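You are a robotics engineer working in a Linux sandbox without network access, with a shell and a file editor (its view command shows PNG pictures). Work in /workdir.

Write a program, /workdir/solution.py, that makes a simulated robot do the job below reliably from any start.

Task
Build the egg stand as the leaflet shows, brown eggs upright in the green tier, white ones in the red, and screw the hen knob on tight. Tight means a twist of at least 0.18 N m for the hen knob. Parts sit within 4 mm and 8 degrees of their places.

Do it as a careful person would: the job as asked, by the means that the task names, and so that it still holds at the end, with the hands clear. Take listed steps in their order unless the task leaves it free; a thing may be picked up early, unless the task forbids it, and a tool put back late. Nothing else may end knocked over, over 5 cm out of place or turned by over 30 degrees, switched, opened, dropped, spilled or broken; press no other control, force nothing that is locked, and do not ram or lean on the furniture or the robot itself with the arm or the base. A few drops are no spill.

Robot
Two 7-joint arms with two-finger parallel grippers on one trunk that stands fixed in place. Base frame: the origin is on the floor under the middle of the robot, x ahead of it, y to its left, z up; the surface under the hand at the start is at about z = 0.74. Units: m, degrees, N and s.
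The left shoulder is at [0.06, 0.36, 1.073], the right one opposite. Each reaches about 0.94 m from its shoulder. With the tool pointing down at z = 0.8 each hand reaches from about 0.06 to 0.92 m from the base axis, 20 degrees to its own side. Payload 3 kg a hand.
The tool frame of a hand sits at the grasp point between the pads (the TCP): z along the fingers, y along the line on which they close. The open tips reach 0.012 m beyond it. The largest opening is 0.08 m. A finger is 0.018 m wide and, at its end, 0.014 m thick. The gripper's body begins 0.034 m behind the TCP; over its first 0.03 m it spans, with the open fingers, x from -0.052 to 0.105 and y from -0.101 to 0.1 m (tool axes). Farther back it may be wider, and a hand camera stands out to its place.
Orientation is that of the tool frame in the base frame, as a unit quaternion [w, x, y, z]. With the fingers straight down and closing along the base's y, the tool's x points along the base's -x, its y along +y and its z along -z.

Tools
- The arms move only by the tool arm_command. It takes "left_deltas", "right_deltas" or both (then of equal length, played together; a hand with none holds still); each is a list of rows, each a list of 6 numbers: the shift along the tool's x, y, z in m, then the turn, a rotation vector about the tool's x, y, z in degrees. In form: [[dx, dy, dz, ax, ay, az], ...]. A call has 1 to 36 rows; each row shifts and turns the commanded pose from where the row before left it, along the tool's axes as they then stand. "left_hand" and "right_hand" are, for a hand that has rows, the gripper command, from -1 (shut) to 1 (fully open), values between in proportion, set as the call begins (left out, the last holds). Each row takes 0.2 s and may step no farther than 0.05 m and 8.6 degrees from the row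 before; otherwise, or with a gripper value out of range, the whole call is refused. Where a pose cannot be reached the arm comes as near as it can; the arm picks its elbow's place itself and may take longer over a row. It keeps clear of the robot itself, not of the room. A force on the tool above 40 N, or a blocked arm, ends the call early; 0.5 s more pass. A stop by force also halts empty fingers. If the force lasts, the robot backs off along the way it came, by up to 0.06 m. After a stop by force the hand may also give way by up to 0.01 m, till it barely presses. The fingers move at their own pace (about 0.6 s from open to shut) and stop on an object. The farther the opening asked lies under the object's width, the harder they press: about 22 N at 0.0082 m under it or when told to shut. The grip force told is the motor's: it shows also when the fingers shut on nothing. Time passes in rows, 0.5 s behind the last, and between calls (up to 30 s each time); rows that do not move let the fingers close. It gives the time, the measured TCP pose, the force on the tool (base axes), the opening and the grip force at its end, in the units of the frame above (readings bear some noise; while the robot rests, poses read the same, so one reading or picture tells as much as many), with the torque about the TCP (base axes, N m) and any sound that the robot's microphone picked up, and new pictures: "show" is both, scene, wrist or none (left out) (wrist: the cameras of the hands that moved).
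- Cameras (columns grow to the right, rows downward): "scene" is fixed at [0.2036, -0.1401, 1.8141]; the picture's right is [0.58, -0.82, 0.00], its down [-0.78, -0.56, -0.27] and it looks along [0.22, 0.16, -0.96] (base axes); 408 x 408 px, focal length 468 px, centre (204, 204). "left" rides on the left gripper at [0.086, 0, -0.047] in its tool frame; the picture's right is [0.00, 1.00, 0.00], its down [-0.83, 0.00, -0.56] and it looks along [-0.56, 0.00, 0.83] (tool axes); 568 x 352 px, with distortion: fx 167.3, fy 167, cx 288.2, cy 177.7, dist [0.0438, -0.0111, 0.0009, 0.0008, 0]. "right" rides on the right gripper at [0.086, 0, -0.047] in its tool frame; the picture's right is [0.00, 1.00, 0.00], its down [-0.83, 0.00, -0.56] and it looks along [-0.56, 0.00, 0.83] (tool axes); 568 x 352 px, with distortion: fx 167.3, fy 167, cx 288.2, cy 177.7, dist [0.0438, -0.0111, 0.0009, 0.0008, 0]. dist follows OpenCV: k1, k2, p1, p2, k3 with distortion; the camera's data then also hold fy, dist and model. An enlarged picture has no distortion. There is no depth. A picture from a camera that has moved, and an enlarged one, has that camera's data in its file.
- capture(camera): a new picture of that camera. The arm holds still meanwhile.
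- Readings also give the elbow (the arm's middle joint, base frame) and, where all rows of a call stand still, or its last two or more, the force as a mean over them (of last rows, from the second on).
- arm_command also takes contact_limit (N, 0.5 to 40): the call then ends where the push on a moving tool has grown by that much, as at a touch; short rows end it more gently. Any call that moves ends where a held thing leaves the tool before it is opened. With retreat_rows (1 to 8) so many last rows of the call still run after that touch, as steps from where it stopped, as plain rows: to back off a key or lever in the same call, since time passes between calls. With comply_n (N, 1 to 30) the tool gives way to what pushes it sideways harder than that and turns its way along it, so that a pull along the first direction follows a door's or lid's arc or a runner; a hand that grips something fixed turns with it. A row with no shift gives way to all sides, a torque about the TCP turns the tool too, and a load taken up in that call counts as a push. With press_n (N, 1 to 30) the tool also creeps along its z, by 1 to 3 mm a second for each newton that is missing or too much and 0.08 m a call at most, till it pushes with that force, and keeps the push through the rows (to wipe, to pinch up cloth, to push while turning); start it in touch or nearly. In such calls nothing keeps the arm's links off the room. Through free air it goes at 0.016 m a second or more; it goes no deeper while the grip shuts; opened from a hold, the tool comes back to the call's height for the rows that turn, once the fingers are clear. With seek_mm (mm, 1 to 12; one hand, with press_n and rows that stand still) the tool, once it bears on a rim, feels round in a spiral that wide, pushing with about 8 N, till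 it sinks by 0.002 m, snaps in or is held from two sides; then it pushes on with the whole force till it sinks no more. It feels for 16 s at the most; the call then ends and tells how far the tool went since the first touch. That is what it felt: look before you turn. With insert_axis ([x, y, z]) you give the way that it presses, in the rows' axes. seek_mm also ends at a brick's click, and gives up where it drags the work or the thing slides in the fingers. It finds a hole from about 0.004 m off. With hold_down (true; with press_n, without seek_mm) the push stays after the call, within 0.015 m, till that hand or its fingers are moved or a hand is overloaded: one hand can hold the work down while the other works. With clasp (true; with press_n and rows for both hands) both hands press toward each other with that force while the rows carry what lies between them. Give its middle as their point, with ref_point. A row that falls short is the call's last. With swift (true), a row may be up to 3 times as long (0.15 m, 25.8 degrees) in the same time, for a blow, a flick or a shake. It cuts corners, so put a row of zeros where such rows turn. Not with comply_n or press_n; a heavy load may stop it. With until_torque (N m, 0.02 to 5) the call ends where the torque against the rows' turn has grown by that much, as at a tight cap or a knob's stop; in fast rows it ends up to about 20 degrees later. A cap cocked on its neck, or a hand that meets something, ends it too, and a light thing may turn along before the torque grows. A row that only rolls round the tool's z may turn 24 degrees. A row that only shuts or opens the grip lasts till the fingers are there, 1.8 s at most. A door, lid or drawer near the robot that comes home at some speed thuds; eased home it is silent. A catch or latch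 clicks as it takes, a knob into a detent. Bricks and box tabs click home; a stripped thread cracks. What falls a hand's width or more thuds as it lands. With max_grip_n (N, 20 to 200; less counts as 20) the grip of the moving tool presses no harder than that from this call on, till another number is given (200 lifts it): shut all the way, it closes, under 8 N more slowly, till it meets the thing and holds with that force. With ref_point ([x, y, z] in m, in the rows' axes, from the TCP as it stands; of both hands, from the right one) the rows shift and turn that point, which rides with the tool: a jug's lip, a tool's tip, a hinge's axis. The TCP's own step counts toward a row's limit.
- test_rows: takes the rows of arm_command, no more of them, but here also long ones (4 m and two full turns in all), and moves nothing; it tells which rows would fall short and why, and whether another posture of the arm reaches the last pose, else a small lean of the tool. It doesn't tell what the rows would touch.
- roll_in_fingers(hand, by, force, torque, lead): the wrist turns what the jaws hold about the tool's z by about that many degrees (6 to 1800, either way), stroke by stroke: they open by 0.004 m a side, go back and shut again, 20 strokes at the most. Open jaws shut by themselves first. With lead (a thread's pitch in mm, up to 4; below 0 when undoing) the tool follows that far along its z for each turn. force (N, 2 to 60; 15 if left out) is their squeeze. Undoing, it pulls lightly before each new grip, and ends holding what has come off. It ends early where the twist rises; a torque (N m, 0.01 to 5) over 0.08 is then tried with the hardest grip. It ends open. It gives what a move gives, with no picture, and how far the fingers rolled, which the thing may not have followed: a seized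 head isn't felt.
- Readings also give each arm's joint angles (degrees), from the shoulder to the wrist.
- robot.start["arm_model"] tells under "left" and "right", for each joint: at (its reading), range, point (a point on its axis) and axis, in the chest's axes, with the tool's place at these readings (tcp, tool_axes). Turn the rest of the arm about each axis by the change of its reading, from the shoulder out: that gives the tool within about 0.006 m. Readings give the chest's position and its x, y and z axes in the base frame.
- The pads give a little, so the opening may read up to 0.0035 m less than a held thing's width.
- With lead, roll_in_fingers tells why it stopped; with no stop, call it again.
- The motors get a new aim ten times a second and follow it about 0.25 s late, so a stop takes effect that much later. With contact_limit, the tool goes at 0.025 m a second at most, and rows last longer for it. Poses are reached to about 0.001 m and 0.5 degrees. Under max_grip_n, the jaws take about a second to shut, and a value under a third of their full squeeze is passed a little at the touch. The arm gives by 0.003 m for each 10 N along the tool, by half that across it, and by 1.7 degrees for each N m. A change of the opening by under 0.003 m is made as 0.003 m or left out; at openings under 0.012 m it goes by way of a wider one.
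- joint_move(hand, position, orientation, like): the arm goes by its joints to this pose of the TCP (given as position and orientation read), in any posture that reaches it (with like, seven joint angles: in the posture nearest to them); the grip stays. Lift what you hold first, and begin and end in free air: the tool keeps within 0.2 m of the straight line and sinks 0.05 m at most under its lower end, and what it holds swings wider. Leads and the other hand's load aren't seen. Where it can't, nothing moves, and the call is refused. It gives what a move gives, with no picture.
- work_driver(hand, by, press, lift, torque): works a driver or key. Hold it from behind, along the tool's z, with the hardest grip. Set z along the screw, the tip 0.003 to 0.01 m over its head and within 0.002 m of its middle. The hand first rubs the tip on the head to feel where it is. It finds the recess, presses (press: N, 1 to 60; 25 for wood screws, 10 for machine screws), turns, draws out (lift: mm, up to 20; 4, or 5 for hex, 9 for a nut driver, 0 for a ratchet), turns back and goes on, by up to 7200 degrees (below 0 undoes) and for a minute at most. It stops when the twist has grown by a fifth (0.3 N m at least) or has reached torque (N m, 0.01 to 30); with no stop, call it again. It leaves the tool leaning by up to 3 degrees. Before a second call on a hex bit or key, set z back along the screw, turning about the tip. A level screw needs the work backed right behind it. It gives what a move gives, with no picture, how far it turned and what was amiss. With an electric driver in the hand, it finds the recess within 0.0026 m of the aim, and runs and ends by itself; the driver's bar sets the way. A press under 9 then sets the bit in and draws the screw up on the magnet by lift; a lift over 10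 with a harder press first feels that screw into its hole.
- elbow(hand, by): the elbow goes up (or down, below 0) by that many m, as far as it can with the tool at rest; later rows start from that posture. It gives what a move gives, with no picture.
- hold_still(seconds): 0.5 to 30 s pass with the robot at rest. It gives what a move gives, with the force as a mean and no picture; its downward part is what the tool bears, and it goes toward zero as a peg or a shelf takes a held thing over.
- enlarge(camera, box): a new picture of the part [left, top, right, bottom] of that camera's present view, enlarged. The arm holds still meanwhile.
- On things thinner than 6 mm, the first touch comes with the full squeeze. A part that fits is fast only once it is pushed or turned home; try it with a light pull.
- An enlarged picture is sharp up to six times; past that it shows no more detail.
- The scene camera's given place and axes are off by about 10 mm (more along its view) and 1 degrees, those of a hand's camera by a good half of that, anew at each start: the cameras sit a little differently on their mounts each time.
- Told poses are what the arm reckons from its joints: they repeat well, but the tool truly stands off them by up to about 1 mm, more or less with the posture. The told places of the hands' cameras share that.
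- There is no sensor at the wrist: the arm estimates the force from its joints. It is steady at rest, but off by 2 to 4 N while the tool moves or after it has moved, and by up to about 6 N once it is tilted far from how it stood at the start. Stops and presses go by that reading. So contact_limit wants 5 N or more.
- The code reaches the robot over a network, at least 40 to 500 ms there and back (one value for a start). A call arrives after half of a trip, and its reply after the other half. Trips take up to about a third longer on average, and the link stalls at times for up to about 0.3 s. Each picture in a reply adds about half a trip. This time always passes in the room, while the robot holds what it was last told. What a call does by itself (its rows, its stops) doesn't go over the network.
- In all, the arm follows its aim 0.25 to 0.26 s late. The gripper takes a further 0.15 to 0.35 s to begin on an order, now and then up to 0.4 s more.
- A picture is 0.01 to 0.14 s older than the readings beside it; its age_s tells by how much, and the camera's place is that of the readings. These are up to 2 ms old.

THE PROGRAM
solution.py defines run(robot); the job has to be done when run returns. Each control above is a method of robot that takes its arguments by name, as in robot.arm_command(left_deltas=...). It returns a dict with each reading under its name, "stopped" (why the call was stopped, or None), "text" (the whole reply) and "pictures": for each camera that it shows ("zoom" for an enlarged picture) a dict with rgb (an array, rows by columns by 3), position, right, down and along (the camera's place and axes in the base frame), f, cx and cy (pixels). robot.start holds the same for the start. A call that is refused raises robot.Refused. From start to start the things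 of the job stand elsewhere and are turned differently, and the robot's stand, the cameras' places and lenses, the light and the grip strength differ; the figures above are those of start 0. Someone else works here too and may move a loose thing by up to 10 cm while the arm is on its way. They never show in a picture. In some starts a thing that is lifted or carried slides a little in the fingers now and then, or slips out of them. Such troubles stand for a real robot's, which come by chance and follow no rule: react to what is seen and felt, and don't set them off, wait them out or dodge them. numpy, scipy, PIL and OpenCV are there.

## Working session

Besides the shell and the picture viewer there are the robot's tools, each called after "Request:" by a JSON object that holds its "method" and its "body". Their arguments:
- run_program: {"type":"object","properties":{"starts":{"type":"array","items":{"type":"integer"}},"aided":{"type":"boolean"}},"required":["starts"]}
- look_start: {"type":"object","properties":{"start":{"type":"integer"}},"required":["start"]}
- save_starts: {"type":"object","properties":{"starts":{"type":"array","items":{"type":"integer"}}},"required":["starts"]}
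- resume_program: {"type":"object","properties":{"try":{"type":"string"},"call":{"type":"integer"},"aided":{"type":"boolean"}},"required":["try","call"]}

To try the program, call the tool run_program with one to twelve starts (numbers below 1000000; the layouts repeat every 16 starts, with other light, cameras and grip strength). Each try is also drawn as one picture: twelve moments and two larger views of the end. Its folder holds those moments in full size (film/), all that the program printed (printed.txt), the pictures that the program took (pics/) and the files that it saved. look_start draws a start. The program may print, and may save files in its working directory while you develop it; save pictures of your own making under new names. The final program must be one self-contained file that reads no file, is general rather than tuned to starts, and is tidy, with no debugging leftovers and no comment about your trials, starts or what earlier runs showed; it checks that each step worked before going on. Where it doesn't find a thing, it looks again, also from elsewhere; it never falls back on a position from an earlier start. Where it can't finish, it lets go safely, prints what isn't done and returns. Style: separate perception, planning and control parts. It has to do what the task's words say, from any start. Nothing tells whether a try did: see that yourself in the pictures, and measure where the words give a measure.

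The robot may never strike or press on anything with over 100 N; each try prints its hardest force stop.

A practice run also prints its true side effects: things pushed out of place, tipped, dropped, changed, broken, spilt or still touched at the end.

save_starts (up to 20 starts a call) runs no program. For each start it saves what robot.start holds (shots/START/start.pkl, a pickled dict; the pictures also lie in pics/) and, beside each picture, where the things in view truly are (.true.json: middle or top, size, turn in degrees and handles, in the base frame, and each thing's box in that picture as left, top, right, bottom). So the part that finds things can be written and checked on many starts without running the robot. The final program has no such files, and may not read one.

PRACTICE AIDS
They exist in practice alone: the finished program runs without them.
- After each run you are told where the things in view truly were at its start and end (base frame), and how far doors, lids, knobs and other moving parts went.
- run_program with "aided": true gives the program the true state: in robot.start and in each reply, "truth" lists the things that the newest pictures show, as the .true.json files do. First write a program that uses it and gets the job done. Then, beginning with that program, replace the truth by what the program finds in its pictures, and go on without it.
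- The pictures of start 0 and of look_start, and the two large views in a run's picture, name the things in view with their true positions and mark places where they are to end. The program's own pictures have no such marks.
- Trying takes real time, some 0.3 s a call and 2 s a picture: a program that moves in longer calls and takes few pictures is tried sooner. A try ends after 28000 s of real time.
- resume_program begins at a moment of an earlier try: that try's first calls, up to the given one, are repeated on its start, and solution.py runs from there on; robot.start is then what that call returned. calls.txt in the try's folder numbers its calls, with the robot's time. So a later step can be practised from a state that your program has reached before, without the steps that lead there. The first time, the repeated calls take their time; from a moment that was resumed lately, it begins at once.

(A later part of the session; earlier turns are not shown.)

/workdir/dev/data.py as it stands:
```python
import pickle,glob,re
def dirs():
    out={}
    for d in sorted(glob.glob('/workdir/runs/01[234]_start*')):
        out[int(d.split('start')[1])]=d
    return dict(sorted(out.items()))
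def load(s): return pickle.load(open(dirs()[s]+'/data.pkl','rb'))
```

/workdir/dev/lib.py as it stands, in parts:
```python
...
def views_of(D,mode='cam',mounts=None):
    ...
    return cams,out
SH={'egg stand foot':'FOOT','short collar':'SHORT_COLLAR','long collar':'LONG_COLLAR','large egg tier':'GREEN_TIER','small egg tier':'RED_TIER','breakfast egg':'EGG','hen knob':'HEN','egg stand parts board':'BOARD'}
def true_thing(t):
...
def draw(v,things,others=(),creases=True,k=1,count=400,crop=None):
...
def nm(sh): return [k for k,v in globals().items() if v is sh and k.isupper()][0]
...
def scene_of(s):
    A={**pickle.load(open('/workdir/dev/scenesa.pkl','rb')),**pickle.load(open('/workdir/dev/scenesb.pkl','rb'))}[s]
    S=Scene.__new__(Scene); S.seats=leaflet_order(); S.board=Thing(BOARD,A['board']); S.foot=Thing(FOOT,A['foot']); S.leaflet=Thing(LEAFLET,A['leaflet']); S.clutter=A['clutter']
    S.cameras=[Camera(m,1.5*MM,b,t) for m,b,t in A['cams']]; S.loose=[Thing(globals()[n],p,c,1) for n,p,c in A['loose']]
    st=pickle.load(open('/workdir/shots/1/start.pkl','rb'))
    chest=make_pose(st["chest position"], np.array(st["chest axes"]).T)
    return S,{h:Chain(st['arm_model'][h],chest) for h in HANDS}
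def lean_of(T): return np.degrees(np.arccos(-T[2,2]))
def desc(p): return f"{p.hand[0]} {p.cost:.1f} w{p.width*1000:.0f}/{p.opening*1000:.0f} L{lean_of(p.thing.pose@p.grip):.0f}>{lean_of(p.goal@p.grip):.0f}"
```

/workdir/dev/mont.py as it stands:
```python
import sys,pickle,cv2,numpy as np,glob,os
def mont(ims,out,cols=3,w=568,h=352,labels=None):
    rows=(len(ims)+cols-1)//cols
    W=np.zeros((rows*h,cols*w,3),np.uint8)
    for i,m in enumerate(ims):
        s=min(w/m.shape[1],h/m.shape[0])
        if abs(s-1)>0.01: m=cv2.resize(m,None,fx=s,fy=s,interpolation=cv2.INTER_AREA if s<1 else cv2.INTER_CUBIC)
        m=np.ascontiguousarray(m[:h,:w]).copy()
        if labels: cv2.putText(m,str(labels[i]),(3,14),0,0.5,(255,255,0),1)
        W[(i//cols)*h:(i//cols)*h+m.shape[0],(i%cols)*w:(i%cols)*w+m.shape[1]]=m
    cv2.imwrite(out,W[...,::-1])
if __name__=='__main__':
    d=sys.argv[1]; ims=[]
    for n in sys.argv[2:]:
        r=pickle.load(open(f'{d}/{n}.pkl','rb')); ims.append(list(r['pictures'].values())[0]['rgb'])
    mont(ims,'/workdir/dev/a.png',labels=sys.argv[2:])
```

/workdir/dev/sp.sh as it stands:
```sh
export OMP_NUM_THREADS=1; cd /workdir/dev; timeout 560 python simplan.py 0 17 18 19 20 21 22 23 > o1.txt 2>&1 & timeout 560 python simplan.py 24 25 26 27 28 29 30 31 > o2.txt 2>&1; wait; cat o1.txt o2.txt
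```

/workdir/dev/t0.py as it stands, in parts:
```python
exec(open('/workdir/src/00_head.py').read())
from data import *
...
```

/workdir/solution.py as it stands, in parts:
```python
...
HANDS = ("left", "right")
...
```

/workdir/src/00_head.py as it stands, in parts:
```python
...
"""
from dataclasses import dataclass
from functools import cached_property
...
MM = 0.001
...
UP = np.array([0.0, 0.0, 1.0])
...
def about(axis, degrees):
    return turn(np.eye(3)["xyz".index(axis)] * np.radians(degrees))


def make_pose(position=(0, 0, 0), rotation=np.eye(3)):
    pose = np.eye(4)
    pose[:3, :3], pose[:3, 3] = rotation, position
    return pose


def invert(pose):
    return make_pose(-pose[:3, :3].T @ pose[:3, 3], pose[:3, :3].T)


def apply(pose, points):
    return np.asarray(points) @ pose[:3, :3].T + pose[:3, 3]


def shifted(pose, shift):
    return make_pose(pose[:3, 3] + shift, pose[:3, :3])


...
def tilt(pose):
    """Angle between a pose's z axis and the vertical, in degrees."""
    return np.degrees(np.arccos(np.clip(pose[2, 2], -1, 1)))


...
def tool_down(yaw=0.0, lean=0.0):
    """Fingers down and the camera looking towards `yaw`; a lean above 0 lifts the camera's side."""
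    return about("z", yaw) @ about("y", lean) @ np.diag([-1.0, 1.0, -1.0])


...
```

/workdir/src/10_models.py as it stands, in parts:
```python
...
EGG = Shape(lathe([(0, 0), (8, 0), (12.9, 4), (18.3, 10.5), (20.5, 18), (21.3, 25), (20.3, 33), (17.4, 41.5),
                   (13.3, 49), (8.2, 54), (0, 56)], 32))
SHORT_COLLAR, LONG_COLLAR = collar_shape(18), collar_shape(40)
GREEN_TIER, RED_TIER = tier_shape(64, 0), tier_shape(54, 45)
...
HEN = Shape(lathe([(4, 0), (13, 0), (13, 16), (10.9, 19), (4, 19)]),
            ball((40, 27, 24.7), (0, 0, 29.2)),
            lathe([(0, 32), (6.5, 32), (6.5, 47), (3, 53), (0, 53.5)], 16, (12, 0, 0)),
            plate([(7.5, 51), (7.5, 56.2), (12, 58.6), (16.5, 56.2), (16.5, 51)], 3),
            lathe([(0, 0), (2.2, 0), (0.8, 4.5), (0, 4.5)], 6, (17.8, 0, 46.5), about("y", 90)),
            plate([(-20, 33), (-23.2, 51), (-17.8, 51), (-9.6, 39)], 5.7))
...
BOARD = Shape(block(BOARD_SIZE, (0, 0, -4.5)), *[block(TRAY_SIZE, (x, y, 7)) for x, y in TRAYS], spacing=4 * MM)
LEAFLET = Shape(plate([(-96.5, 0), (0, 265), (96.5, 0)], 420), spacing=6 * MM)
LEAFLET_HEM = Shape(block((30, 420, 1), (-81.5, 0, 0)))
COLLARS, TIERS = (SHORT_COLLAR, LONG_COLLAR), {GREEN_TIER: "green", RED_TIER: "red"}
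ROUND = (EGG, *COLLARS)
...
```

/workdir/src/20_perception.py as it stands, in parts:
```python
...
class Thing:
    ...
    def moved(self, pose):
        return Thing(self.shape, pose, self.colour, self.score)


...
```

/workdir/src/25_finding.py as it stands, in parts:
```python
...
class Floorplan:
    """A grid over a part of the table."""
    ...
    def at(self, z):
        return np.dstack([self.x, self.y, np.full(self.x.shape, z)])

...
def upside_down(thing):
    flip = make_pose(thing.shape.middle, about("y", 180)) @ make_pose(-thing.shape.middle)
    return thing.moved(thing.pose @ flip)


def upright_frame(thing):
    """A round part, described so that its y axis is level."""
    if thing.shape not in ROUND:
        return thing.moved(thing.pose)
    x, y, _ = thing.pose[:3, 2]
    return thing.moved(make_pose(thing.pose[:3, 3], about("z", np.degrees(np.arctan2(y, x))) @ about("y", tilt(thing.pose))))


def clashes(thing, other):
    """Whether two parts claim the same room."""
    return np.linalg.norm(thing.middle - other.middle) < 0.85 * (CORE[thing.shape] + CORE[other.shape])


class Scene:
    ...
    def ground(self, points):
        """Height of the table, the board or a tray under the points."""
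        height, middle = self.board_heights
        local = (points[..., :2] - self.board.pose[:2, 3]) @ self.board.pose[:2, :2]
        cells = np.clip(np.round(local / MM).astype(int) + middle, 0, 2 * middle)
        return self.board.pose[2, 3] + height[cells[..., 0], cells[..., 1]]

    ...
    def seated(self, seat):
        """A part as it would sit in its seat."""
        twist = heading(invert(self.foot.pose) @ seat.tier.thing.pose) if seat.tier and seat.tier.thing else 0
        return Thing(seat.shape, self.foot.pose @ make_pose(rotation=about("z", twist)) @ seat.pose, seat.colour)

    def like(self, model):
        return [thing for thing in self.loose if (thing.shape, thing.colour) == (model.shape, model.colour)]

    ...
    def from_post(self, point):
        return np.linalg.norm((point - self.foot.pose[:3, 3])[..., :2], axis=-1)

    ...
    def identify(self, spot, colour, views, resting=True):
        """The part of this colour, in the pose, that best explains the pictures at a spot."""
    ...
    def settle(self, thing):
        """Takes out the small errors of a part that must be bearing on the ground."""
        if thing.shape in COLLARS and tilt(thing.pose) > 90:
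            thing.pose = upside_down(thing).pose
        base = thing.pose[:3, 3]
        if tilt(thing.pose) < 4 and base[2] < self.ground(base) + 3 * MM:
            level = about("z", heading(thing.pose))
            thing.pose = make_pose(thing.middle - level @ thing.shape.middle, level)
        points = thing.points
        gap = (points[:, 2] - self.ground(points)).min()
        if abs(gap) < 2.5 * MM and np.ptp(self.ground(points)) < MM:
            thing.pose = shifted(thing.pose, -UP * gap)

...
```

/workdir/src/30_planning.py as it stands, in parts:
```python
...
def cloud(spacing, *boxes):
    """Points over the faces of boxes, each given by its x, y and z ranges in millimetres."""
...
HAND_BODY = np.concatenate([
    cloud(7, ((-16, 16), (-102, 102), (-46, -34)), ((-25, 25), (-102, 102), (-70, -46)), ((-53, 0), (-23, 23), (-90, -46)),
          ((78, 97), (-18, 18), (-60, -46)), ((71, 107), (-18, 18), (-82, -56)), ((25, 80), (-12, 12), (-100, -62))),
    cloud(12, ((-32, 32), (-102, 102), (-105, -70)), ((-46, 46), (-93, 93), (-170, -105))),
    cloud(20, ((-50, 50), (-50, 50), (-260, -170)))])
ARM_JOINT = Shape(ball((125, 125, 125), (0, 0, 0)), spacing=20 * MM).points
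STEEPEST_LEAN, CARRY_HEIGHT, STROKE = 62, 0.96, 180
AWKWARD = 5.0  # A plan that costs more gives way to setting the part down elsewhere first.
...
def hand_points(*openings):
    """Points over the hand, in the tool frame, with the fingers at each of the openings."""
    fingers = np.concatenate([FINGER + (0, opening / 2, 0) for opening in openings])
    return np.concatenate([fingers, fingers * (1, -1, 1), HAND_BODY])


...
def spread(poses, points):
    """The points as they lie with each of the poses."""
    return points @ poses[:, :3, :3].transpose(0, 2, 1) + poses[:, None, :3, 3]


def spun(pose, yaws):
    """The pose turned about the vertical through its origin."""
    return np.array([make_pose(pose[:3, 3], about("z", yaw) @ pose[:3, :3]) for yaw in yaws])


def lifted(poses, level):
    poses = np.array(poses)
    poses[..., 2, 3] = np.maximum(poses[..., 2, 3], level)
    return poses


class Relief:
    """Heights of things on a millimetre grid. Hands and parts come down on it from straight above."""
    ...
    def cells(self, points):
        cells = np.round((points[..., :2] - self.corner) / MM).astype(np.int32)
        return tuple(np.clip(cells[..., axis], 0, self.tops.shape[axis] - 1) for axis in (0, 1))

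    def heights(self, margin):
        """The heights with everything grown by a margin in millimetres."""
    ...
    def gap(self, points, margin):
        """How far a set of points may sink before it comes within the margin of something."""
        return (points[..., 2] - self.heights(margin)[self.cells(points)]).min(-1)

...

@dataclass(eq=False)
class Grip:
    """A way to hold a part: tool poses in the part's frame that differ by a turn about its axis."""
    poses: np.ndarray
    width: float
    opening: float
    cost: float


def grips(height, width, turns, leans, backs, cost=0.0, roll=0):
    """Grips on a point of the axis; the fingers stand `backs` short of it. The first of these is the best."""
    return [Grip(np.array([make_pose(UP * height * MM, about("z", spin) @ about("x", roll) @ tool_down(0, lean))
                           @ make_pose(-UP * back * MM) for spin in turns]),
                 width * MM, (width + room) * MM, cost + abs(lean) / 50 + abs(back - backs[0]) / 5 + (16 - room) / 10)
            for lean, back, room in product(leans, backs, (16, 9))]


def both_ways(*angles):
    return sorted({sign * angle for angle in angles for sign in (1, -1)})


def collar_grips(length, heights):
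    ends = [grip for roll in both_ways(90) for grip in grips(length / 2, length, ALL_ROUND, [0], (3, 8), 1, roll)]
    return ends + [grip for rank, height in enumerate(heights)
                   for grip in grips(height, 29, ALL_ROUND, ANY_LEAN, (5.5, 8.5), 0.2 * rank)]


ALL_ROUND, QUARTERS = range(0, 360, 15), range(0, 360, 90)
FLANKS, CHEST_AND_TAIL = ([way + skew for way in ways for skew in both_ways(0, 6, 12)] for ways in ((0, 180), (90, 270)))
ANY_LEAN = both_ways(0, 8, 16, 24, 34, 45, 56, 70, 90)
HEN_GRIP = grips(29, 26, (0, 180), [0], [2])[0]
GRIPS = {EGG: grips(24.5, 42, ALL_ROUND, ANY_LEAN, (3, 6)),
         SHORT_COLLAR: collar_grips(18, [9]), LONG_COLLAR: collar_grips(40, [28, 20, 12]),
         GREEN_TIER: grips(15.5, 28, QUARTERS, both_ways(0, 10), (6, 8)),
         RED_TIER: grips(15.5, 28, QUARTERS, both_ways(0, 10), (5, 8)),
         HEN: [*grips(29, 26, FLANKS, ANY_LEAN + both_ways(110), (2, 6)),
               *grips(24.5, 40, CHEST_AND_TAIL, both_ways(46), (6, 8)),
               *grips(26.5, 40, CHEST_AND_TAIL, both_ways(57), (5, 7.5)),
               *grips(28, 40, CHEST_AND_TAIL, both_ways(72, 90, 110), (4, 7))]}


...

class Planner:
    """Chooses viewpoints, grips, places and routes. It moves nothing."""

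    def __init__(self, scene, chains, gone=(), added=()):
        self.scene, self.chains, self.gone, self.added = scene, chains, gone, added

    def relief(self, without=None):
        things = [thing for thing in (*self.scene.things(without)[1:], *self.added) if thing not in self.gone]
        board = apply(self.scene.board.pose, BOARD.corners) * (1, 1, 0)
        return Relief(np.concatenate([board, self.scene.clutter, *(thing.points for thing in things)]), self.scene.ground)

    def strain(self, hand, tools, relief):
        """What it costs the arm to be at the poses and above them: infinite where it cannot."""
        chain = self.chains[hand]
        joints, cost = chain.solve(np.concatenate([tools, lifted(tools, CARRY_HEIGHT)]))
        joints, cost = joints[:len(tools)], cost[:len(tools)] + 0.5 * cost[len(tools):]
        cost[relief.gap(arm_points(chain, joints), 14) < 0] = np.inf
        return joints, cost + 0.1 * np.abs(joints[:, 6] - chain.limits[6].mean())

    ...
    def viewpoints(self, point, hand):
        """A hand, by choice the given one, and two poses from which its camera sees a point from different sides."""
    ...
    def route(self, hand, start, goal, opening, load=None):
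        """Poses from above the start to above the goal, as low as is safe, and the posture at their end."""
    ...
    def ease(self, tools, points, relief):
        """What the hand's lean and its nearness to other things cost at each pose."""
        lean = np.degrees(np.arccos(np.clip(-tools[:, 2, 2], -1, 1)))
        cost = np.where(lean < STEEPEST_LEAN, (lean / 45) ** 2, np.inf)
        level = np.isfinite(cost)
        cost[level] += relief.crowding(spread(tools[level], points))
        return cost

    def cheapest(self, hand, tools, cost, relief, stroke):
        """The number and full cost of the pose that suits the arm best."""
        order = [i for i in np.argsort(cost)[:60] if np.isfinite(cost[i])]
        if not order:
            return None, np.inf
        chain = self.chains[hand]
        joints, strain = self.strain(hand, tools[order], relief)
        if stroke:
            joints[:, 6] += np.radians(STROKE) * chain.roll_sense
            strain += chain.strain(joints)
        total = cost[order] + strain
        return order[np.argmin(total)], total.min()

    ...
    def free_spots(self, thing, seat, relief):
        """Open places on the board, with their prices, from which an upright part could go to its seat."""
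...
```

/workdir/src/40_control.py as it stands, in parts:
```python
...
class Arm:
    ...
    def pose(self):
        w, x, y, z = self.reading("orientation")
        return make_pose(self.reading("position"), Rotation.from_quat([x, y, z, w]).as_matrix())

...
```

```bash
cd /workdir && python - <<'EOF'
p='/workdir/src/30_planning.py'; s=open(p).read()
s=s.replace('''    cloud(7, ((-16, 16), (-102, 102), (-46, -34)), ((-25, 25), (-102, 102), (-70, -46)), ((-53, 0), (-23, 23), (-90, -46)),
          ((78, 97), (-18, 18), (-60, -46)), ((71, 107), (-18, 18), (-82, -56)), ((25, 80), (-12, 12), (-100, -62))),
''','''    cloud(7, ((-16, 16), (-102, 102), (-46, -34)), ((-25, 25), (-102, 102), (-70, -46)), ((-53, 0), (-23, 23), (-90, -46)),
          ((25, 80), (-12, 12), (-100, -62))),
    apply(make_pose((0.0887, 0, -0.064), about("y", -34)), cloud(7, ((-11, 11), (-18, 18), (-15, 15)))),
''')
open(p,'w').write(s)
EOF
cat > dev/t12.py <<'EOF'
from lib import *
print(apply(make_pose((88.7, 0, -64), about("y", -34)),[(11,0,15),(-11,0,15),(11,0,-15),(-11,0,-15)]))
def plot(S,P,thing,hands=()):
    R=P.relief(); h=np.maximum(R.heights(3),0)
    im=cv2.applyColorMap(np.clip((h-0.73)/0.09*255,0,255).astype('u1'),cv2.COLORMAP_VIRIDIS)
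    for pts,col in hands:
        i,j=R.cells(pts); im[i,j]=col
    i,j=R.cells(thing.points); im[i,j]=(255,255,255)
    c=np.array(R.cells(thing.middle)); im=im[max(0,c[0]-150):c[0]+150,max(0,c[1]-150):c[1]+150]
    return im[::-1,::-1,::-1]
ims=[];lab=[]
for s,kind in ((20,HEN),(20,EGG),(21,EGG),(26,HEN),(29,HEN),(20,LONG_COLLAR),(19,LONG_COLLAR),(27,LONG_COLLAR)):
    S,ch=scene_of(s); P=Planner(S,ch)
    for t in S.loose: S.settle(t)
    t=[t for t in S.loose if t.shape is kind and tilt(t.pose)>45][0]
    ims.append(plot(S,P,t)); lab.append(f'{s%16} {nm(kind)}'); print(lab[-1],t.middle,t.pose[:3,0],t.pose[:3,2])
mont(ims,'/workdir/dev/a.png',4,360,360,lab)
EOF
cd dev; python t12.py
```

```text
[[ 89.43   0.   -45.41]
 [ 71.19   0.   -57.72]
 [106.21   0.   -70.28]
 [ 87.97   0.   -82.59]]
4 HEN [ 0.44 -0.02  0.76] [-0.34 -0.94  0.07] [-0.94  0.34  0.05]
4 EGG [ 0.69 -0.06  0.76] [ 0.07 -0.07 -1.  ] [ 0.94 -0.32  0.09]
5 EGG [ 0.81 -0.2   0.76] [-0.26  0.03 -0.97] [ 0.95  0.17 -0.25]
10 HEN [0.45 0.08 0.76] [ 0.08 -0.98 -0.16] [-1.   -0.08  0.02]
13 HEN [0.79 0.14 0.76] [ 0.96 -0.22 -0.15] [0.23 0.97 0.04]
4 LONG_COLLAR [ 0.66 -0.    0.75] [-0.02  0.22  0.98] [-1.   -0.1   0.01]
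3 LONG_COLLAR [0.8  0.32 0.75] [ 0.    0.04 -1.  ] [ 1.   -0.05  0.  ]
11 LONG_COLLAR [0.8  0.38 0.75] [-0.03  0.25 -0.97] [0.99 0.15 0.01]
```

View /workdir/dev/a.png

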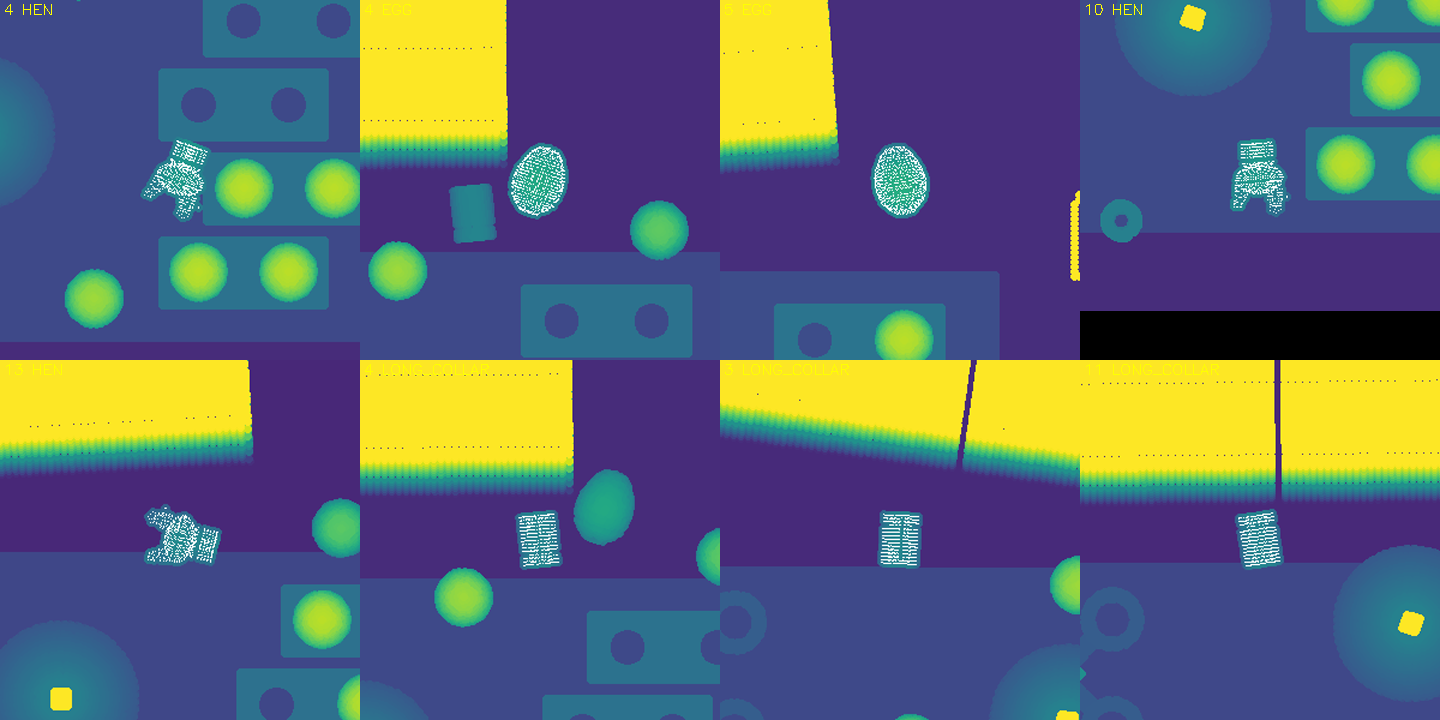

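```bash
cd /workdir && cat > dev/t13.py <<'EOF'
from lib import *
ims=[]
for s in (20,29,26):
    D=load(s); S,ch=scene_of(s); cams,V=views_of(D,'tool',{h:c.mount for h,c in zip(HANDS,S.cameras)})
    for v in V:
        if v.tag=='hen knob': ims.append(draw(v,[S.like(S.seats[-1])[0]],k=1,count=150))
mont(ims,'/workdir/dev/a.png',2)
S,ch=scene_of(21); P=Planner(S,ch); t=[t for t in S.loose if t.shape is EGG and tilt(t.pose)>45][0]; S.settle(t); t=upright_frame(t); R=P.relief(S.loose[[np.allclose(x.middle,t.middle) for x in S.loose].index(True)]); own=Relief(t.points)
for g in GRIPS[EGG][::4]:
    picks=t.pose@g.poses; c=P.ease(picks,hand_points(g.opening,g.width),R); o=own.gap(spread(picks,hand_points(g.opening)),2)
    print([f"b{lean_of(g.poses[i]):.0f} i{i} L{lean_of(picks[i]):.0f} c{c[i]:.1f} {o[i]*1000:.0f} %.1f"%P.strain('right',picks[i:i+1],R)[1][0] for i in np.flatnonzero(np.isfinite(c))][:5])
print(len(P.free_spots(t,S.seats[2],R)))
EOF
cd dev; python t13.py
```

```text
[]
[]
[]
[]
[]
[]
[]
[]
[]
[]
[]
[]
[]
[]
[]
[]
[]
16
```

View /workdir/dev/a.png

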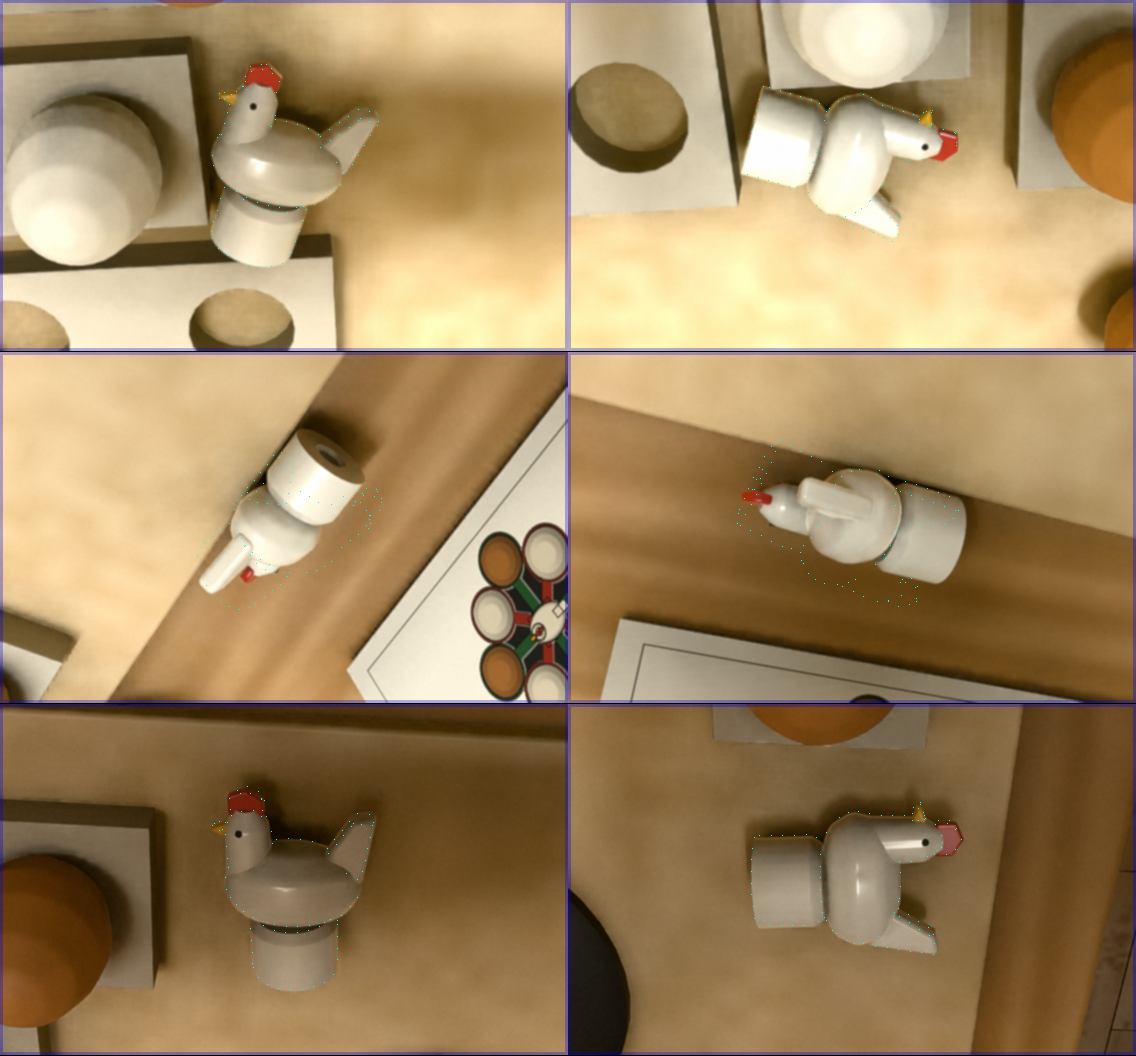

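```bash
cd /workdir && cat > dev/t13.py <<'EOF'
from lib import *
S,ch=scene_of(21); P=Planner(S,ch); t0=[t for t in S.loose if t.shape is EGG and tilt(t.pose)>45][0]; t=upright_frame(t0); R=P.relief(t0)
g=[g for g in GRIPS[EGG] if abs(lean_of(g.poses[0])-90)<1][0]
for T in t.pose@g.poses:
    if lean_of(T)<20:
        pts=apply(T,hand_points(g.opening)); gap=pts[:,2]-R.heights(3)[R.cells(pts)]; i=np.argmin(gap); print(lean_of(T),gap[i],hand_points(g.opening)[i]*1000,pts[i]*1000)
print(S.leaflet.pose, t.middle)
# re-identify hen of layout 13
D=load(29); S,ch=scene_of(29); cams,V=views_of(D,'tool',{h:c.mount for h,c in zip(HANDS,S.cameras)})
for c,k in zip(cams.values(),S.cameras): c.board_warmth,c.table_warmth=k.board_warmth,k.table_warmth
hen=S.like(S.seats[-1])[0]; S.loose.remove(hen); t0=time.time()
n=S.identify(hen.middle,'white',[v for v in V if v.tag=='hen knob']); print(nm(n.shape),n.score,n.pose,time.time()-t0)
h=pickle.load(open('hens.pkl','rb')); h[29]=n.pose; pickle.dump(h,open('hens.pkl','wb'))
A=pickle.load(open('scenesb.pkl','rb')); A[29]['loose'][-1]=('HEN',n.pose,'white'); pickle.dump(A,open('scenesb.pkl','wb'))
EOF
cd dev; OMP_NUM_THREADS=1 python t13.py
```

```text
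14.382004138887412 -0.015552879279826848 [ -46.     46.5  -115.83] [ 869.61 -139.81  864.62]
[[ 1.   -0.07  0.    0.9 ]
 [ 0.07  1.    0.    0.07]
 [-0.   -0.    1.    0.74]
 [ 0.    0.    0.    1.  ]] [ 0.81 -0.2   0.76]
HEN 0.7854413062209846 [[ 0.6   0.79 -0.1   0.79]
 [-0.19  0.02 -0.98  0.17]
 [-0.78  0.61  0.16  0.75]
 [ 0.    0.    0.    1.  ]] 0.419189453125
```

```bash
cd /workdir && python - <<'EOF'
p='/workdir/src/30_planning.py'; s=open(p).read()
old=s[s.index('@dataclass(eq=False)\nclass Grip:'):s.index('class Planner:')]
new='''@dataclass(eq=False)
class Grip:
    """A way to hold a part: tool poses in the part's frame that differ by a turn about its axis."""
    poses: np.ndarray
    lean: float
    width: float
    opening: float
    cost: float


def grips(height, width, turns, leans, backs, cost=0.0, roll=0):
    """Grips on a point of the axis, with the fingers short of it by one of `backs`, at best the first."""
    return [Grip(np.array([make_pose(UP * height * MM, about("z", spin) @ about("x", roll) @ tool_down(0, lean))
                           @ make_pose(-UP * back * MM) for spin in turns]), lean + roll, width * MM, (width + room) * MM,
                 cost + min(abs(lean), 60) / 50 + abs(back - backs[0]) / 5 + (16 - room) / 10)
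            for lean, back, room in product(leans, backs, (16, 9))]


def both_ways(*angles):
    return sorted({sign * angle for angle in angles for sign in (1, -1)})


def end_grips(length):
    return [grip for roll in both_ways(90) for grip in grips(length / 2, length, ALL_ROUND, [0], (3, 7), 2, roll)]


def collar_grips(length, heights):
    return end_grips(length) + [grip for rank, height in enumerate(heights)
                                for grip in grips(height, 29, ALL_ROUND, ANY_LEAN, (5.5, 8.5), 0.2 * rank)]


ALL_ROUND, QUARTERS = range(0, 360, 15), range(0, 360, 90)
FLANKS, CHEST_AND_TAIL = ([way + skew for way in ways for skew in both_ways(0, 6, 12)] for ways in ((0, 180), (90, 270)))
ANY_LEAN = both_ways(0, 8, 16, 24, 34, 40, 45, 57, 72, 90)
HEN_GRIP = grips(29, 26, (0, 180), [0], [2])[0]
GRIPS = {EGG: grips(24.5, 42, ALL_ROUND, ANY_LEAN + both_ways(110, 125), (3, 6)) + end_grips(56),
         SHORT_COLLAR: collar_grips(18, [9]), LONG_COLLAR: collar_grips(40, [28, 20, 12]),
         GREEN_TIER: grips(15.5, 28, QUARTERS, both_ways(0, 10), (6, 8)),
         RED_TIER: grips(15.5, 28, QUARTERS, both_ways(0, 10), (5, 8)),
         HEN: [*grips(29, 26, FLANKS, ANY_LEAN + both_ways(110), (2, 6)),
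               *grips(26.5, 40, CHEST_AND_TAIL, [57, 61], (5, 7.5)),
               *grips(28, 40, CHEST_AND_TAIL, both_ways(72, 90, 110), (4, 7)),
               *grips(8, 26, ALL_ROUND, both_ways(90, 110), (3, 6), 0.3)]}
RAISING_LEAN = {EGG: -45, SHORT_COLLAR: -45, LONG_COLLAR: -45, HEN: 57}


@dataclass(eq=False)
class Plan:
    """One hand takes a part with a grip (the tool's pose in the part's frame) and leaves it at a goal pose."""
    hand: str
    thing: Thing
    grip: np.ndarray
    width: float
    opening: float
    goal: np.ndarray
    cost: float
    seat: Seat = None
    kind: str = ""


'''
s=s.replace(old,new)
old=s[s.index('    def cheapest('):]
new='''    def effort(self, hand, tools, cost, relief, stroke=False):
        """The costs of the likelier poses with the arm's strain added; infinite for the rest."""
        chosen = [i for i in np.argsort(cost)[:80] if np.isfinite(cost[i])]
        total, chain = np.full(len(tools), np.inf), self.chains[hand]
        if chosen:
            joints, strain = self.strain(hand, tools[chosen], relief)
            joints[:, 6] += np.radians(STROKE) * chain.roll_sense
            total[chosen] = cost[chosen] + strain + (chain.strain(joints) if stroke else 0)
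        return total

    def transfer(self, thing, goals, prices, relief, choices, stroke=False):
        """The cheapest plan that brings a part into one of the goal poses, all of the same tilt; or None."""
        frames = [upright_frame(part) for part in (thing, upside_down(thing))[:1 + (thing.shape in COLLARS)]]
        at_start, at_goal, best = Relief(thing.points), Relief(thing.moved(goals[0]).points), None
        for grip, frame in product(sorted(choices, key=lambda grip: grip.cost), frames):
            bound = (best.cost - 0.3 if best else np.inf) - grip.cost
            if prices.min() > bound:
                break
            picks, landings = frame @ grip.poses, goals[0] @ grip.poses
            steep = np.maximum(lean_of(picks), lean_of(landings)) < STEEPEST_LEAN
            if not steep.any():
                continue
            picks, poses, open_hand = picks[steep], grip.poses[steep], hand_points(grip.opening)
            points = hand_points(grip.opening, grip.width)
            cost = self.ease(picks, points, relief)
            for tools, part in ((picks, at_start), (landings[steep], at_goal)):
                free = np.flatnonzero(np.isfinite(cost))
                cost[free[part.gap(spread(tools[free], open_hand), 2) < 0]] = np.inf
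            if stroke:
                points = spread(spun(np.eye(4), range(0, STROKE + 1, 30)), points[::2]).reshape(-1, 3)
            for hand in HANDS if cost.min() + prices.min() < bound else ():
                taking = self.effort(hand, picks, cost, relief)
                if taking.min() + prices.min() < bound:
                    pose = poses[np.argmin(taking)]
                    leaving = self.effort(hand, goals @ pose, prices + self.ease(goals @ pose, points, relief), relief, stroke)
                    total, own = grip.cost + taking.min() + leaving.min(), invert(thing.pose) @ frame
                    if total < (best.cost if best else np.inf):
                        goal = goals[np.argmin(leaving)] @ invert(own)
                        best = Plan(hand, thing, own @ pose, grip.width, grip.opening, goal, total)
        return best

    def to_seat(self, thing, seat, relief=None):
        """The plan that takes a part straight to its seat. A part for the post is let go once the post guides it."""
        pose, height = self.scene.seated(seat).pose, seat.pose[2, 3]
        rises = [0] if seat.shape is EGG or height > 0.12 else np.arange(max(0.094, height + MM), 0.122, 0.006) - height
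        goals = np.concatenate([spun(shifted(pose, UP * rise), QUARTERS if seat.shape in TIERS else ALL_ROUND)
                                for rise in rises])
        choices = [HEN_GRIP] if seat.shape is HEN else [grip for grip in GRIPS[seat.shape] if abs(grip.lean) <= 45]
        plan = self.transfer(thing, goals, 40 * (goals[:, 2, 3] - goals[0, 2, 3]), relief or self.relief(thing),
                             choices, seat.shape is HEN)
        return plan and replace(plan, seat=seat, kind="to_seat")

    def room(self, relief, points):
        """How far the points are from the nearest thing that stands higher than the board."""
        bare = relief.heights(3) < self.scene.board.pose[2, 3] + 4 * MM
        return cv2.distanceTransform(bare.astype(np.uint8), cv2.DIST_L2, 5)[relief.cells(points)] * MM

    def free_spots(self, thing, seat, relief, later):
        """Open places on the board, with their prices, from which an upright part could go to its seat."""
        scene = self.scene
        spots = apply(scene.board.pose, Floorplan((-0.124, -0.352), (0.125, 0.353)).at(0)[::4, ::4].reshape(-1, 3))
        room = self.room(relief, spots) - thing.shape.radius
        prices = 15 * np.clip(0.06 - room, 0, None) + 12 * np.clip(0.2 - scene.from_post(spots), 0, None)
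        prices += np.linalg.norm(spots - thing.middle, axis=1)
        prices[(room < 0.008) | (scene.from_post(spots) < 0.11 + thing.shape.radius)] = np.inf
        found = []
        while np.isfinite(prices.min()) and len(found) < 16:
            spot, price = spots[np.argmin(prices)], prices.min()
            prices[np.linalg.norm(spots - spot, axis=1) < 0.045] = np.inf
            onward = self.to_seat(thing.moved(make_pose(spot)), seat, later)
            if onward and onward.cost < AWKWARD - 1:
                found.append((spot, price + 0.5 * onward.cost))
        return found

    def raising(self, shape, lying, upright, relief):
        """For each of the lying poses, what it would cost to bring a part from there into an upright one."""
        grip = next(grip for grip in reversed(sorted(GRIPS[shape], key=lambda grip: -grip.cost))
                    if grip.lean == RAISING_LEAN[shape] and (shape is not HEN or grip.width > 0.03))
        pose = grip.poses[np.argmin(np.abs((lying[0] @ grip.poses)[:, 2, 1]) + lean_of(lying[0] @ grip.poses) / 200)]
        picks, places, points = lying @ pose, upright @ pose, hand_points(grip.opening)
        taking, leaving = self.ease(picks, points, relief), self.ease(places, points, relief)
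        return np.min([self.effort(hand, picks, taking, relief) + self.effort(hand, places, leaving, relief).min()
                       for hand in HANDS], 0)

    def aside(self, thing, seat):
        """The plan that sets a part down where it is easy to take: upright, or failing that as it lies."""
        def rests(rotation):
            body = thing.shape.corners @ rotation.T
            offset = make_pose(-body.mean(0) * (1, 1, 0) - UP * body[:, 2].min(), rotation)
            return np.concatenate([spun(make_pose(spot), yaws) @ offset for spot, _ in spots])

        relief, later, yaws = self.relief(thing), self.foreseen(seat).relief(thing), range(0, 360, 30)
        spots = self.free_spots(thing, seat, relief, later)
        if not spots:
            return None
        prices, upright = np.repeat([price for _, price in spots], len(yaws)), rests(np.eye(3))
        plan = self.transfer(thing, upright, prices, relief, GRIPS[thing.shape])
        if not plan and thing.shape in RAISING_LEAN and tilt(thing.pose) > 30:
            lying = rests(lying_rest(thing))
            upright = upright if thing.shape is HEN else spun(shifted(self.scene.seated(seat).pose, UP * 0.1), yaws)
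            prices += 0.5 * self.raising(thing.shape, lying, upright, later)
            plan = self.transfer(thing, lying, prices, relief, GRIPS[thing.shape])
        return plan and replace(plan, seat=seat, kind="aside")

    def shove(self, thing, seat):
        """The plan to push a part, with shut fingers, to where it has more room."""
        relief, own, points, best = self.relief(thing), Relief(thing.points), hand_points(0), None
        ways = np.array([about("z", yaw)[:, 0] for yaw in ALL_ROUND])
        gains = self.room(relief, thing.middle + ways * SHOVE) - self.room(relief, thing.middle)
        for yaw, way, gain in zip(ALL_ROUND, ways, gains):
            track = thing.points + way * np.linspace(0.1, 1, 10)[:, None, None] * SHOVE
            if gain < 8 * MM or relief.gap(track, 0).min() < -3 * MM or np.ptp(self.scene.ground(track[-1])) > MM:
                continue
            behind = ((thing.middle - thing.points) @ way).max() + 0.019
            tools = spun(make_pose(thing.middle - way * behind, tool_down()), yaw + np.array(QUARTERS))
            stroke = np.linspace(0, SHOVE + 0.01, 8)
            for tool in tools:
                swept = apply(tool, points) + way * stroke[:, None, None]
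                tool[2, 3] -= min(relief.gap(swept, 3).min(), own.gap(swept[0], 2)) - MM
            bite = thing.points[:, 2].max() - (tools[:, 2, 3] - 12 * MM)
            for hand in HANDS:
                cost = self.effort(hand, tools, np.where(bite > 7 * MM, 3 - 60 * gain - 60 * bite, np.inf), relief)
                if cost.min() < (best.cost if best else np.inf):
                    best = Plan(hand, thing, invert(thing.pose) @ tools[np.argmin(cost)], 0, 0,
                                shifted(thing.pose, way * (SHOVE + 0.01)), cost.min(), seat, "shove")
        return best

    def next_move(self, thing, seat):
        """The plan that takes a part to its seat, or to a better place on the way there."""
        direct = self.to_seat(thing, seat)
        detour = None if direct and direct.cost < AWKWARD else self.aside(thing, seat)
        return detour if detour and (not direct or detour.cost < direct.cost + 2) else direct

    # ---- deciding what comes next

    def allotment(self):
        """For each empty seat in turn, a loose part; those nearest to the post go first."""
        scene, allotted = self.scene, {}
        for seat in scene.seats:
            spare = [thing for thing in scene.like(seat) if thing not in allotted.values()]
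            if spare and not seat.thing:
                allotted[seat] = min(spare, key=lambda thing: np.linalg.norm(thing.middle - scene.seated(seat).middle)
                                     + 10 * scene.from_post(thing.middle))
        return allotted

    def foreseen(self, seat):
        """A planner for the table as it will be when a seat's turn comes."""
        earlier = [other for other in self.scene.seats[:self.scene.seats.index(seat)] if not other.thing]
        allotted = self.allotment()
        return Planner(self.scene, self.chains, [allotted.get(other) for other in earlier],
                       [self.scene.seated(other) for other in earlier])

    def hemmed_in(self, thing, seat):
        """Whether a part lies so near the post that the growing stand would touch it or bar the way to it."""
        later = self.foreseen(seat)
        wide = [part.points for part in later.added if part.shape in (EGG, *TIERS)]
        if not wide or not 0.08 < self.scene.from_post(thing.middle) < 0.22:
            return False
        tall = thing.points[:, 2].max() > self.scene.board.pose[2, 3] + 0.04
        if Relief(np.concatenate(wide)).gap(thing.points, 22 if tall else 6) < 0:
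            return True
        plan = later.next_move(thing, seat)
        return not plan or plan.cost > AWKWARD * (1 if plan.kind == "to_seat" else 1.5)

    def rescue(self, thing, seat):
        """A plan that frees a part which no hand can take: a neighbour is set aside, or the part is pushed."""
        near = sorted(((np.linalg.norm(other.middle - thing.middle), other, place)
                       for place, other in self.allotment().items() if other is not thing), key=lambda entry: entry[0])
        for way in (Planner.aside, Planner.shove):
            plan = way(self, thing, seat)
            for apart, other, place in near[:3]:
                if not plan and apart < 0.14 and way(Planner(self.scene, self.chains, [other]), thing, seat):
                    plan = self.aside(other, place)
            if plan:
                return plan
        return None

    def decide(self, seat):
        """The next plan on the way to filling a seat, or None."""
        allotted = self.allotment()
        for place, thing in allotted.items():
            if thing not in self.in_the_clear and self.hemmed_in(thing, place):
                plan = self.rescue(thing, place)
                if plan:
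                    return plan
            else:
                self.in_the_clear.add(thing)
        for thing in sorted(self.scene.like(seat), key=lambda thing: thing is not allotted[seat]):
            plan = self.next_move(thing, seat)
            if plan:
                return plan
        return self.rescue(allotted[seat], seat)

    def anew(self, plan):
        """A plan of the same kind, made from the part's present pose."""
        return getattr(self, plan.kind)(plan.thing, plan.seat)
'''
s=s.replace(old,new)
s=s.replace('''        self.scene, self.chains, self.gone, self.added = scene, chains, gone, added
''','''        self.scene, self.chains, self.gone, self.added = scene, chains, gone, added
        self.in_the_clear = set()
''')
s=s.replace('''        lean = np.degrees(np.arccos(np.clip(-tools[:, 2, 2], -1, 1)))
''','''        lean = lean_of(tools)
''')
s=s.replace('''def lifted(''','''def lean_of(tools):
    return np.degrees(np.arccos(np.clip(-tools[..., 2, 2], -1, 1)))


def upright_frame(thing):
    """A part's pose; for a round one, the one of its like poses in which y is level."""
    if thing.shape not in ROUND:
        return thing.pose
    x, y, _ = thing.pose[:3, 2]
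    return make_pose(thing.pose[:3, 3], about("z", np.degrees(np.arctan2(y, x))) @ about("y", tilt(thing.pose)))


def lying_rest(thing):
    """How a part that is not upright comes to rest on level ground."""
    roll = 90 * np.sign(thing.pose[2, 1]) if thing.shape is HEN else 0
    return about("y", 90) @ about("z", roll)


def lifted(''')
s=s.replace('STEEPEST_LEAN, CARRY_HEIGHT, STROKE = 62, 0.96, 180','STEEPEST_LEAN, CARRY_HEIGHT, STROKE, SHOVE = 63, 0.96, 180, 0.03')
s=s.replace('''next(grip for grip in reversed(sorted(GRIPS[shape], key=lambda grip: -grip.cost))
                    if grip.lean == RAISING_LEAN[shape] and (shape is not HEN or grip.width > 0.03))''','''max((grip for grip in GRIPS[shape] if grip.lean == RAISING_LEAN[shape]), key=lambda grip: (grip.width, -grip.cost))''')
open(p,'w').write(s)
p='/workdir/src/25_finding.py'; s=open(p).read()
s=s.replace(s[s.index('def upright_frame('):s.index('def clashes(')],'')
s=s.replace('if thing.shape in COLLARS and tilt(thing.pose) > 90:','if thing.shape in COLLARS and tilt(thing.pose) > 120:')
open(p,'w').write(s)
p='/workdir/src/00_head.py'; s=open(p).read()
s=s.replace('from dataclasses import dataclass','from dataclasses import dataclass, replace')
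open(p,'w').write(s)
p='/workdir/src/10_models.py'; s=open(p).read()
s=s.replace('420), spacing=6 * MM)','420), spacing=4 * MM)')
open(p,'w').write(s)
EOF
sed -i '/^def lean_of/d' dev/lib.py
cat > dev/simplan.py <<'EOF'
from lib import *
for s in map(int,sys.argv[1:]):
    S,ch=scene_of(s); P=Planner(S,ch); t0=time.time(); log=[]
    for t in S.loose: S.settle(t)
    def routes(p):
        a=p.thing.pose@p.grip; b=p.goal@p.grip
        r,_=P.route(p.hand,shifted(a,UP*0.03),shifted(b,UP*0.03),p.width,Thing(p.thing.shape,invert(p.grip)))
        return ' NOROUTE' if r is None else ''
    n=0
    for seat in S.seats:
        while not seat.thing and n<21:
            n+=1
            p=P.decide(seat)
            if not p: log.append('STUCK '+seat.name); S.loose.remove(P.allotment()[seat]); seat.thing=S.seated(seat); break
            if P.viewpoints(p.thing.middle,p.hand)[0] is None: log.append('NOVIEW')
            S.loose.remove(p.thing); r=routes(p)
            if p.kind!='to_seat': log.append(f'[{S.seats.index(seat)}]{p.kind[:2]}:{p.seat.name[:7]} t{tilt(p.thing.pose):.0f}>{tilt(p.goal):.0f} '+desc(p)+r); S.loose.append(p.thing.moved(p.goal)); continue
            if p.cost>3.5 or r or lean_of(p.goal@p.grip)>17: log.append(seat.name[:7]+' '+desc(p)+r)
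            seat.thing=S.seated(seat)
    print(s%16,'%.0fs'%(time.time()-t0),n,' | '.join(dict.fromkeys(log))[:420],flush=True)
EOF
bash dev/sp.sh
```

```text
0 10s 16 [13]as:hen kno t90>90 r 4.0 w40/56 L19>18 | [13]as:hen kno t90>0 r 3.7 w40/56 L33>57
1 9s 16 [13]as:hen kno t91>90 r 3.2 w26/42 L4>0 | [13]as:hen kno t90>0 l 3.8 w40/56 L33>57
2 6s 14 
3 23s 17 [0]as:white e t0>0 l 0.9 w42/58 L0>0 | [0]as:hen kno t89>0 l 4.5 w40/56 L28>61 | [6]as:long co t90>180 l 7.1 w29/45 L33>57
4 24s 19 [0]sh:hen kno t87>87 r 1.9 w0/0 L0>0 | [0]as:hen kno t87>90 l 6.1 w40/56 L10>6 | [4]as:brown e t85>90 l 4.6 w56/72 L16>15 | brown e l 4.4 w42/58 L56>34 | [6]as:long co t90>90 l 4.2 w29/45 L0>0 | long co l 3.8 w29/45 L45>45 | [13]as:hen kno t90>0 l 3.7 w40/56 L33>57
5 11s 17 [4]as:brown e t104>90 r 3.8 w42/58 L6>20 | brown e l 4.4 w42/58 L50>40 | [13]as:hen kno t92>90 r 3.2 w26/42 L2>0 | [13]as:hen kno t90>0 l 3.8 w40/56 L33>57
6 24s 17 [6]as:long co t90>90 l 3.8 w29/45 L0>0 | long co l 3.7 w29/45 L45>45 | [13]as:hen kno t90>90 r 3.6 w40/56 L0>6 | [13]as:hen kno t90>0 l 3.9 w40/56 L33>57
7 33s 17 [0]as:long co t59>90 r 5.6 w29/45 L34>15 | [0]as:hen kno t90>90 l 4.0 w40/56 L4>0 | long co l 3.8 w29/45 L45>45 | [13]as:hen kno t90>0 l 3.7 w40/56 L33>57
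8 7s 15 [0]as:hen kno t88>0 l 8.3 w40/56 L27>61 | upper s r 3.2 w29/45 L13>24
9 9s 16 [0]as:white e t0>0 r 0.6 w42/58 L0>0 | [13]as:hen kno t87>0 r 6.7 w40/56 L27>61
10 11s 17 [0]as:brown e t0>0 l 1.0 w42/58 L0>0 | [0]as:hen kno t89>90 l 5.6 w26/42 L9>0 | [13]as:hen kno t90>0 l 3.7 w40/56 L33>57
11 20s 16 [6]as:long co t90>90 l 4.2 w29/45 L0>0 | long co l 3.8 w29/45 L50>40 | [13]as:hen kno t90>0 r 4.7 w40/56 L29>61
12 13s 17 [0]as:brown e t0>0 l 1.4 w42/58 L0>0 | lower s r 4.0 w29/45 L22>16 | [13]as:hen kno t88>90 l 4.9 w40/49 L22>21 | [13]as:hen kno t90>0 l 3.8 w40/56 L33>57
13 38s 14 STUCK hen knob
14 10s 16 [0]as:hen kno t90>0 r 6.0 w40/56 L29>61 | [13]as:hen kno t0>0 l 2.6 w26/42 L34>34
15 18s 17 [0]as:white e t0>0 r 1.2 w42/58 L0>0 | [13]as:hen kno t89>90 l 4.7 w40/56 L21>21 | [13]as:hen kno t90>0 l 3.8 w40/56 L33>57
```

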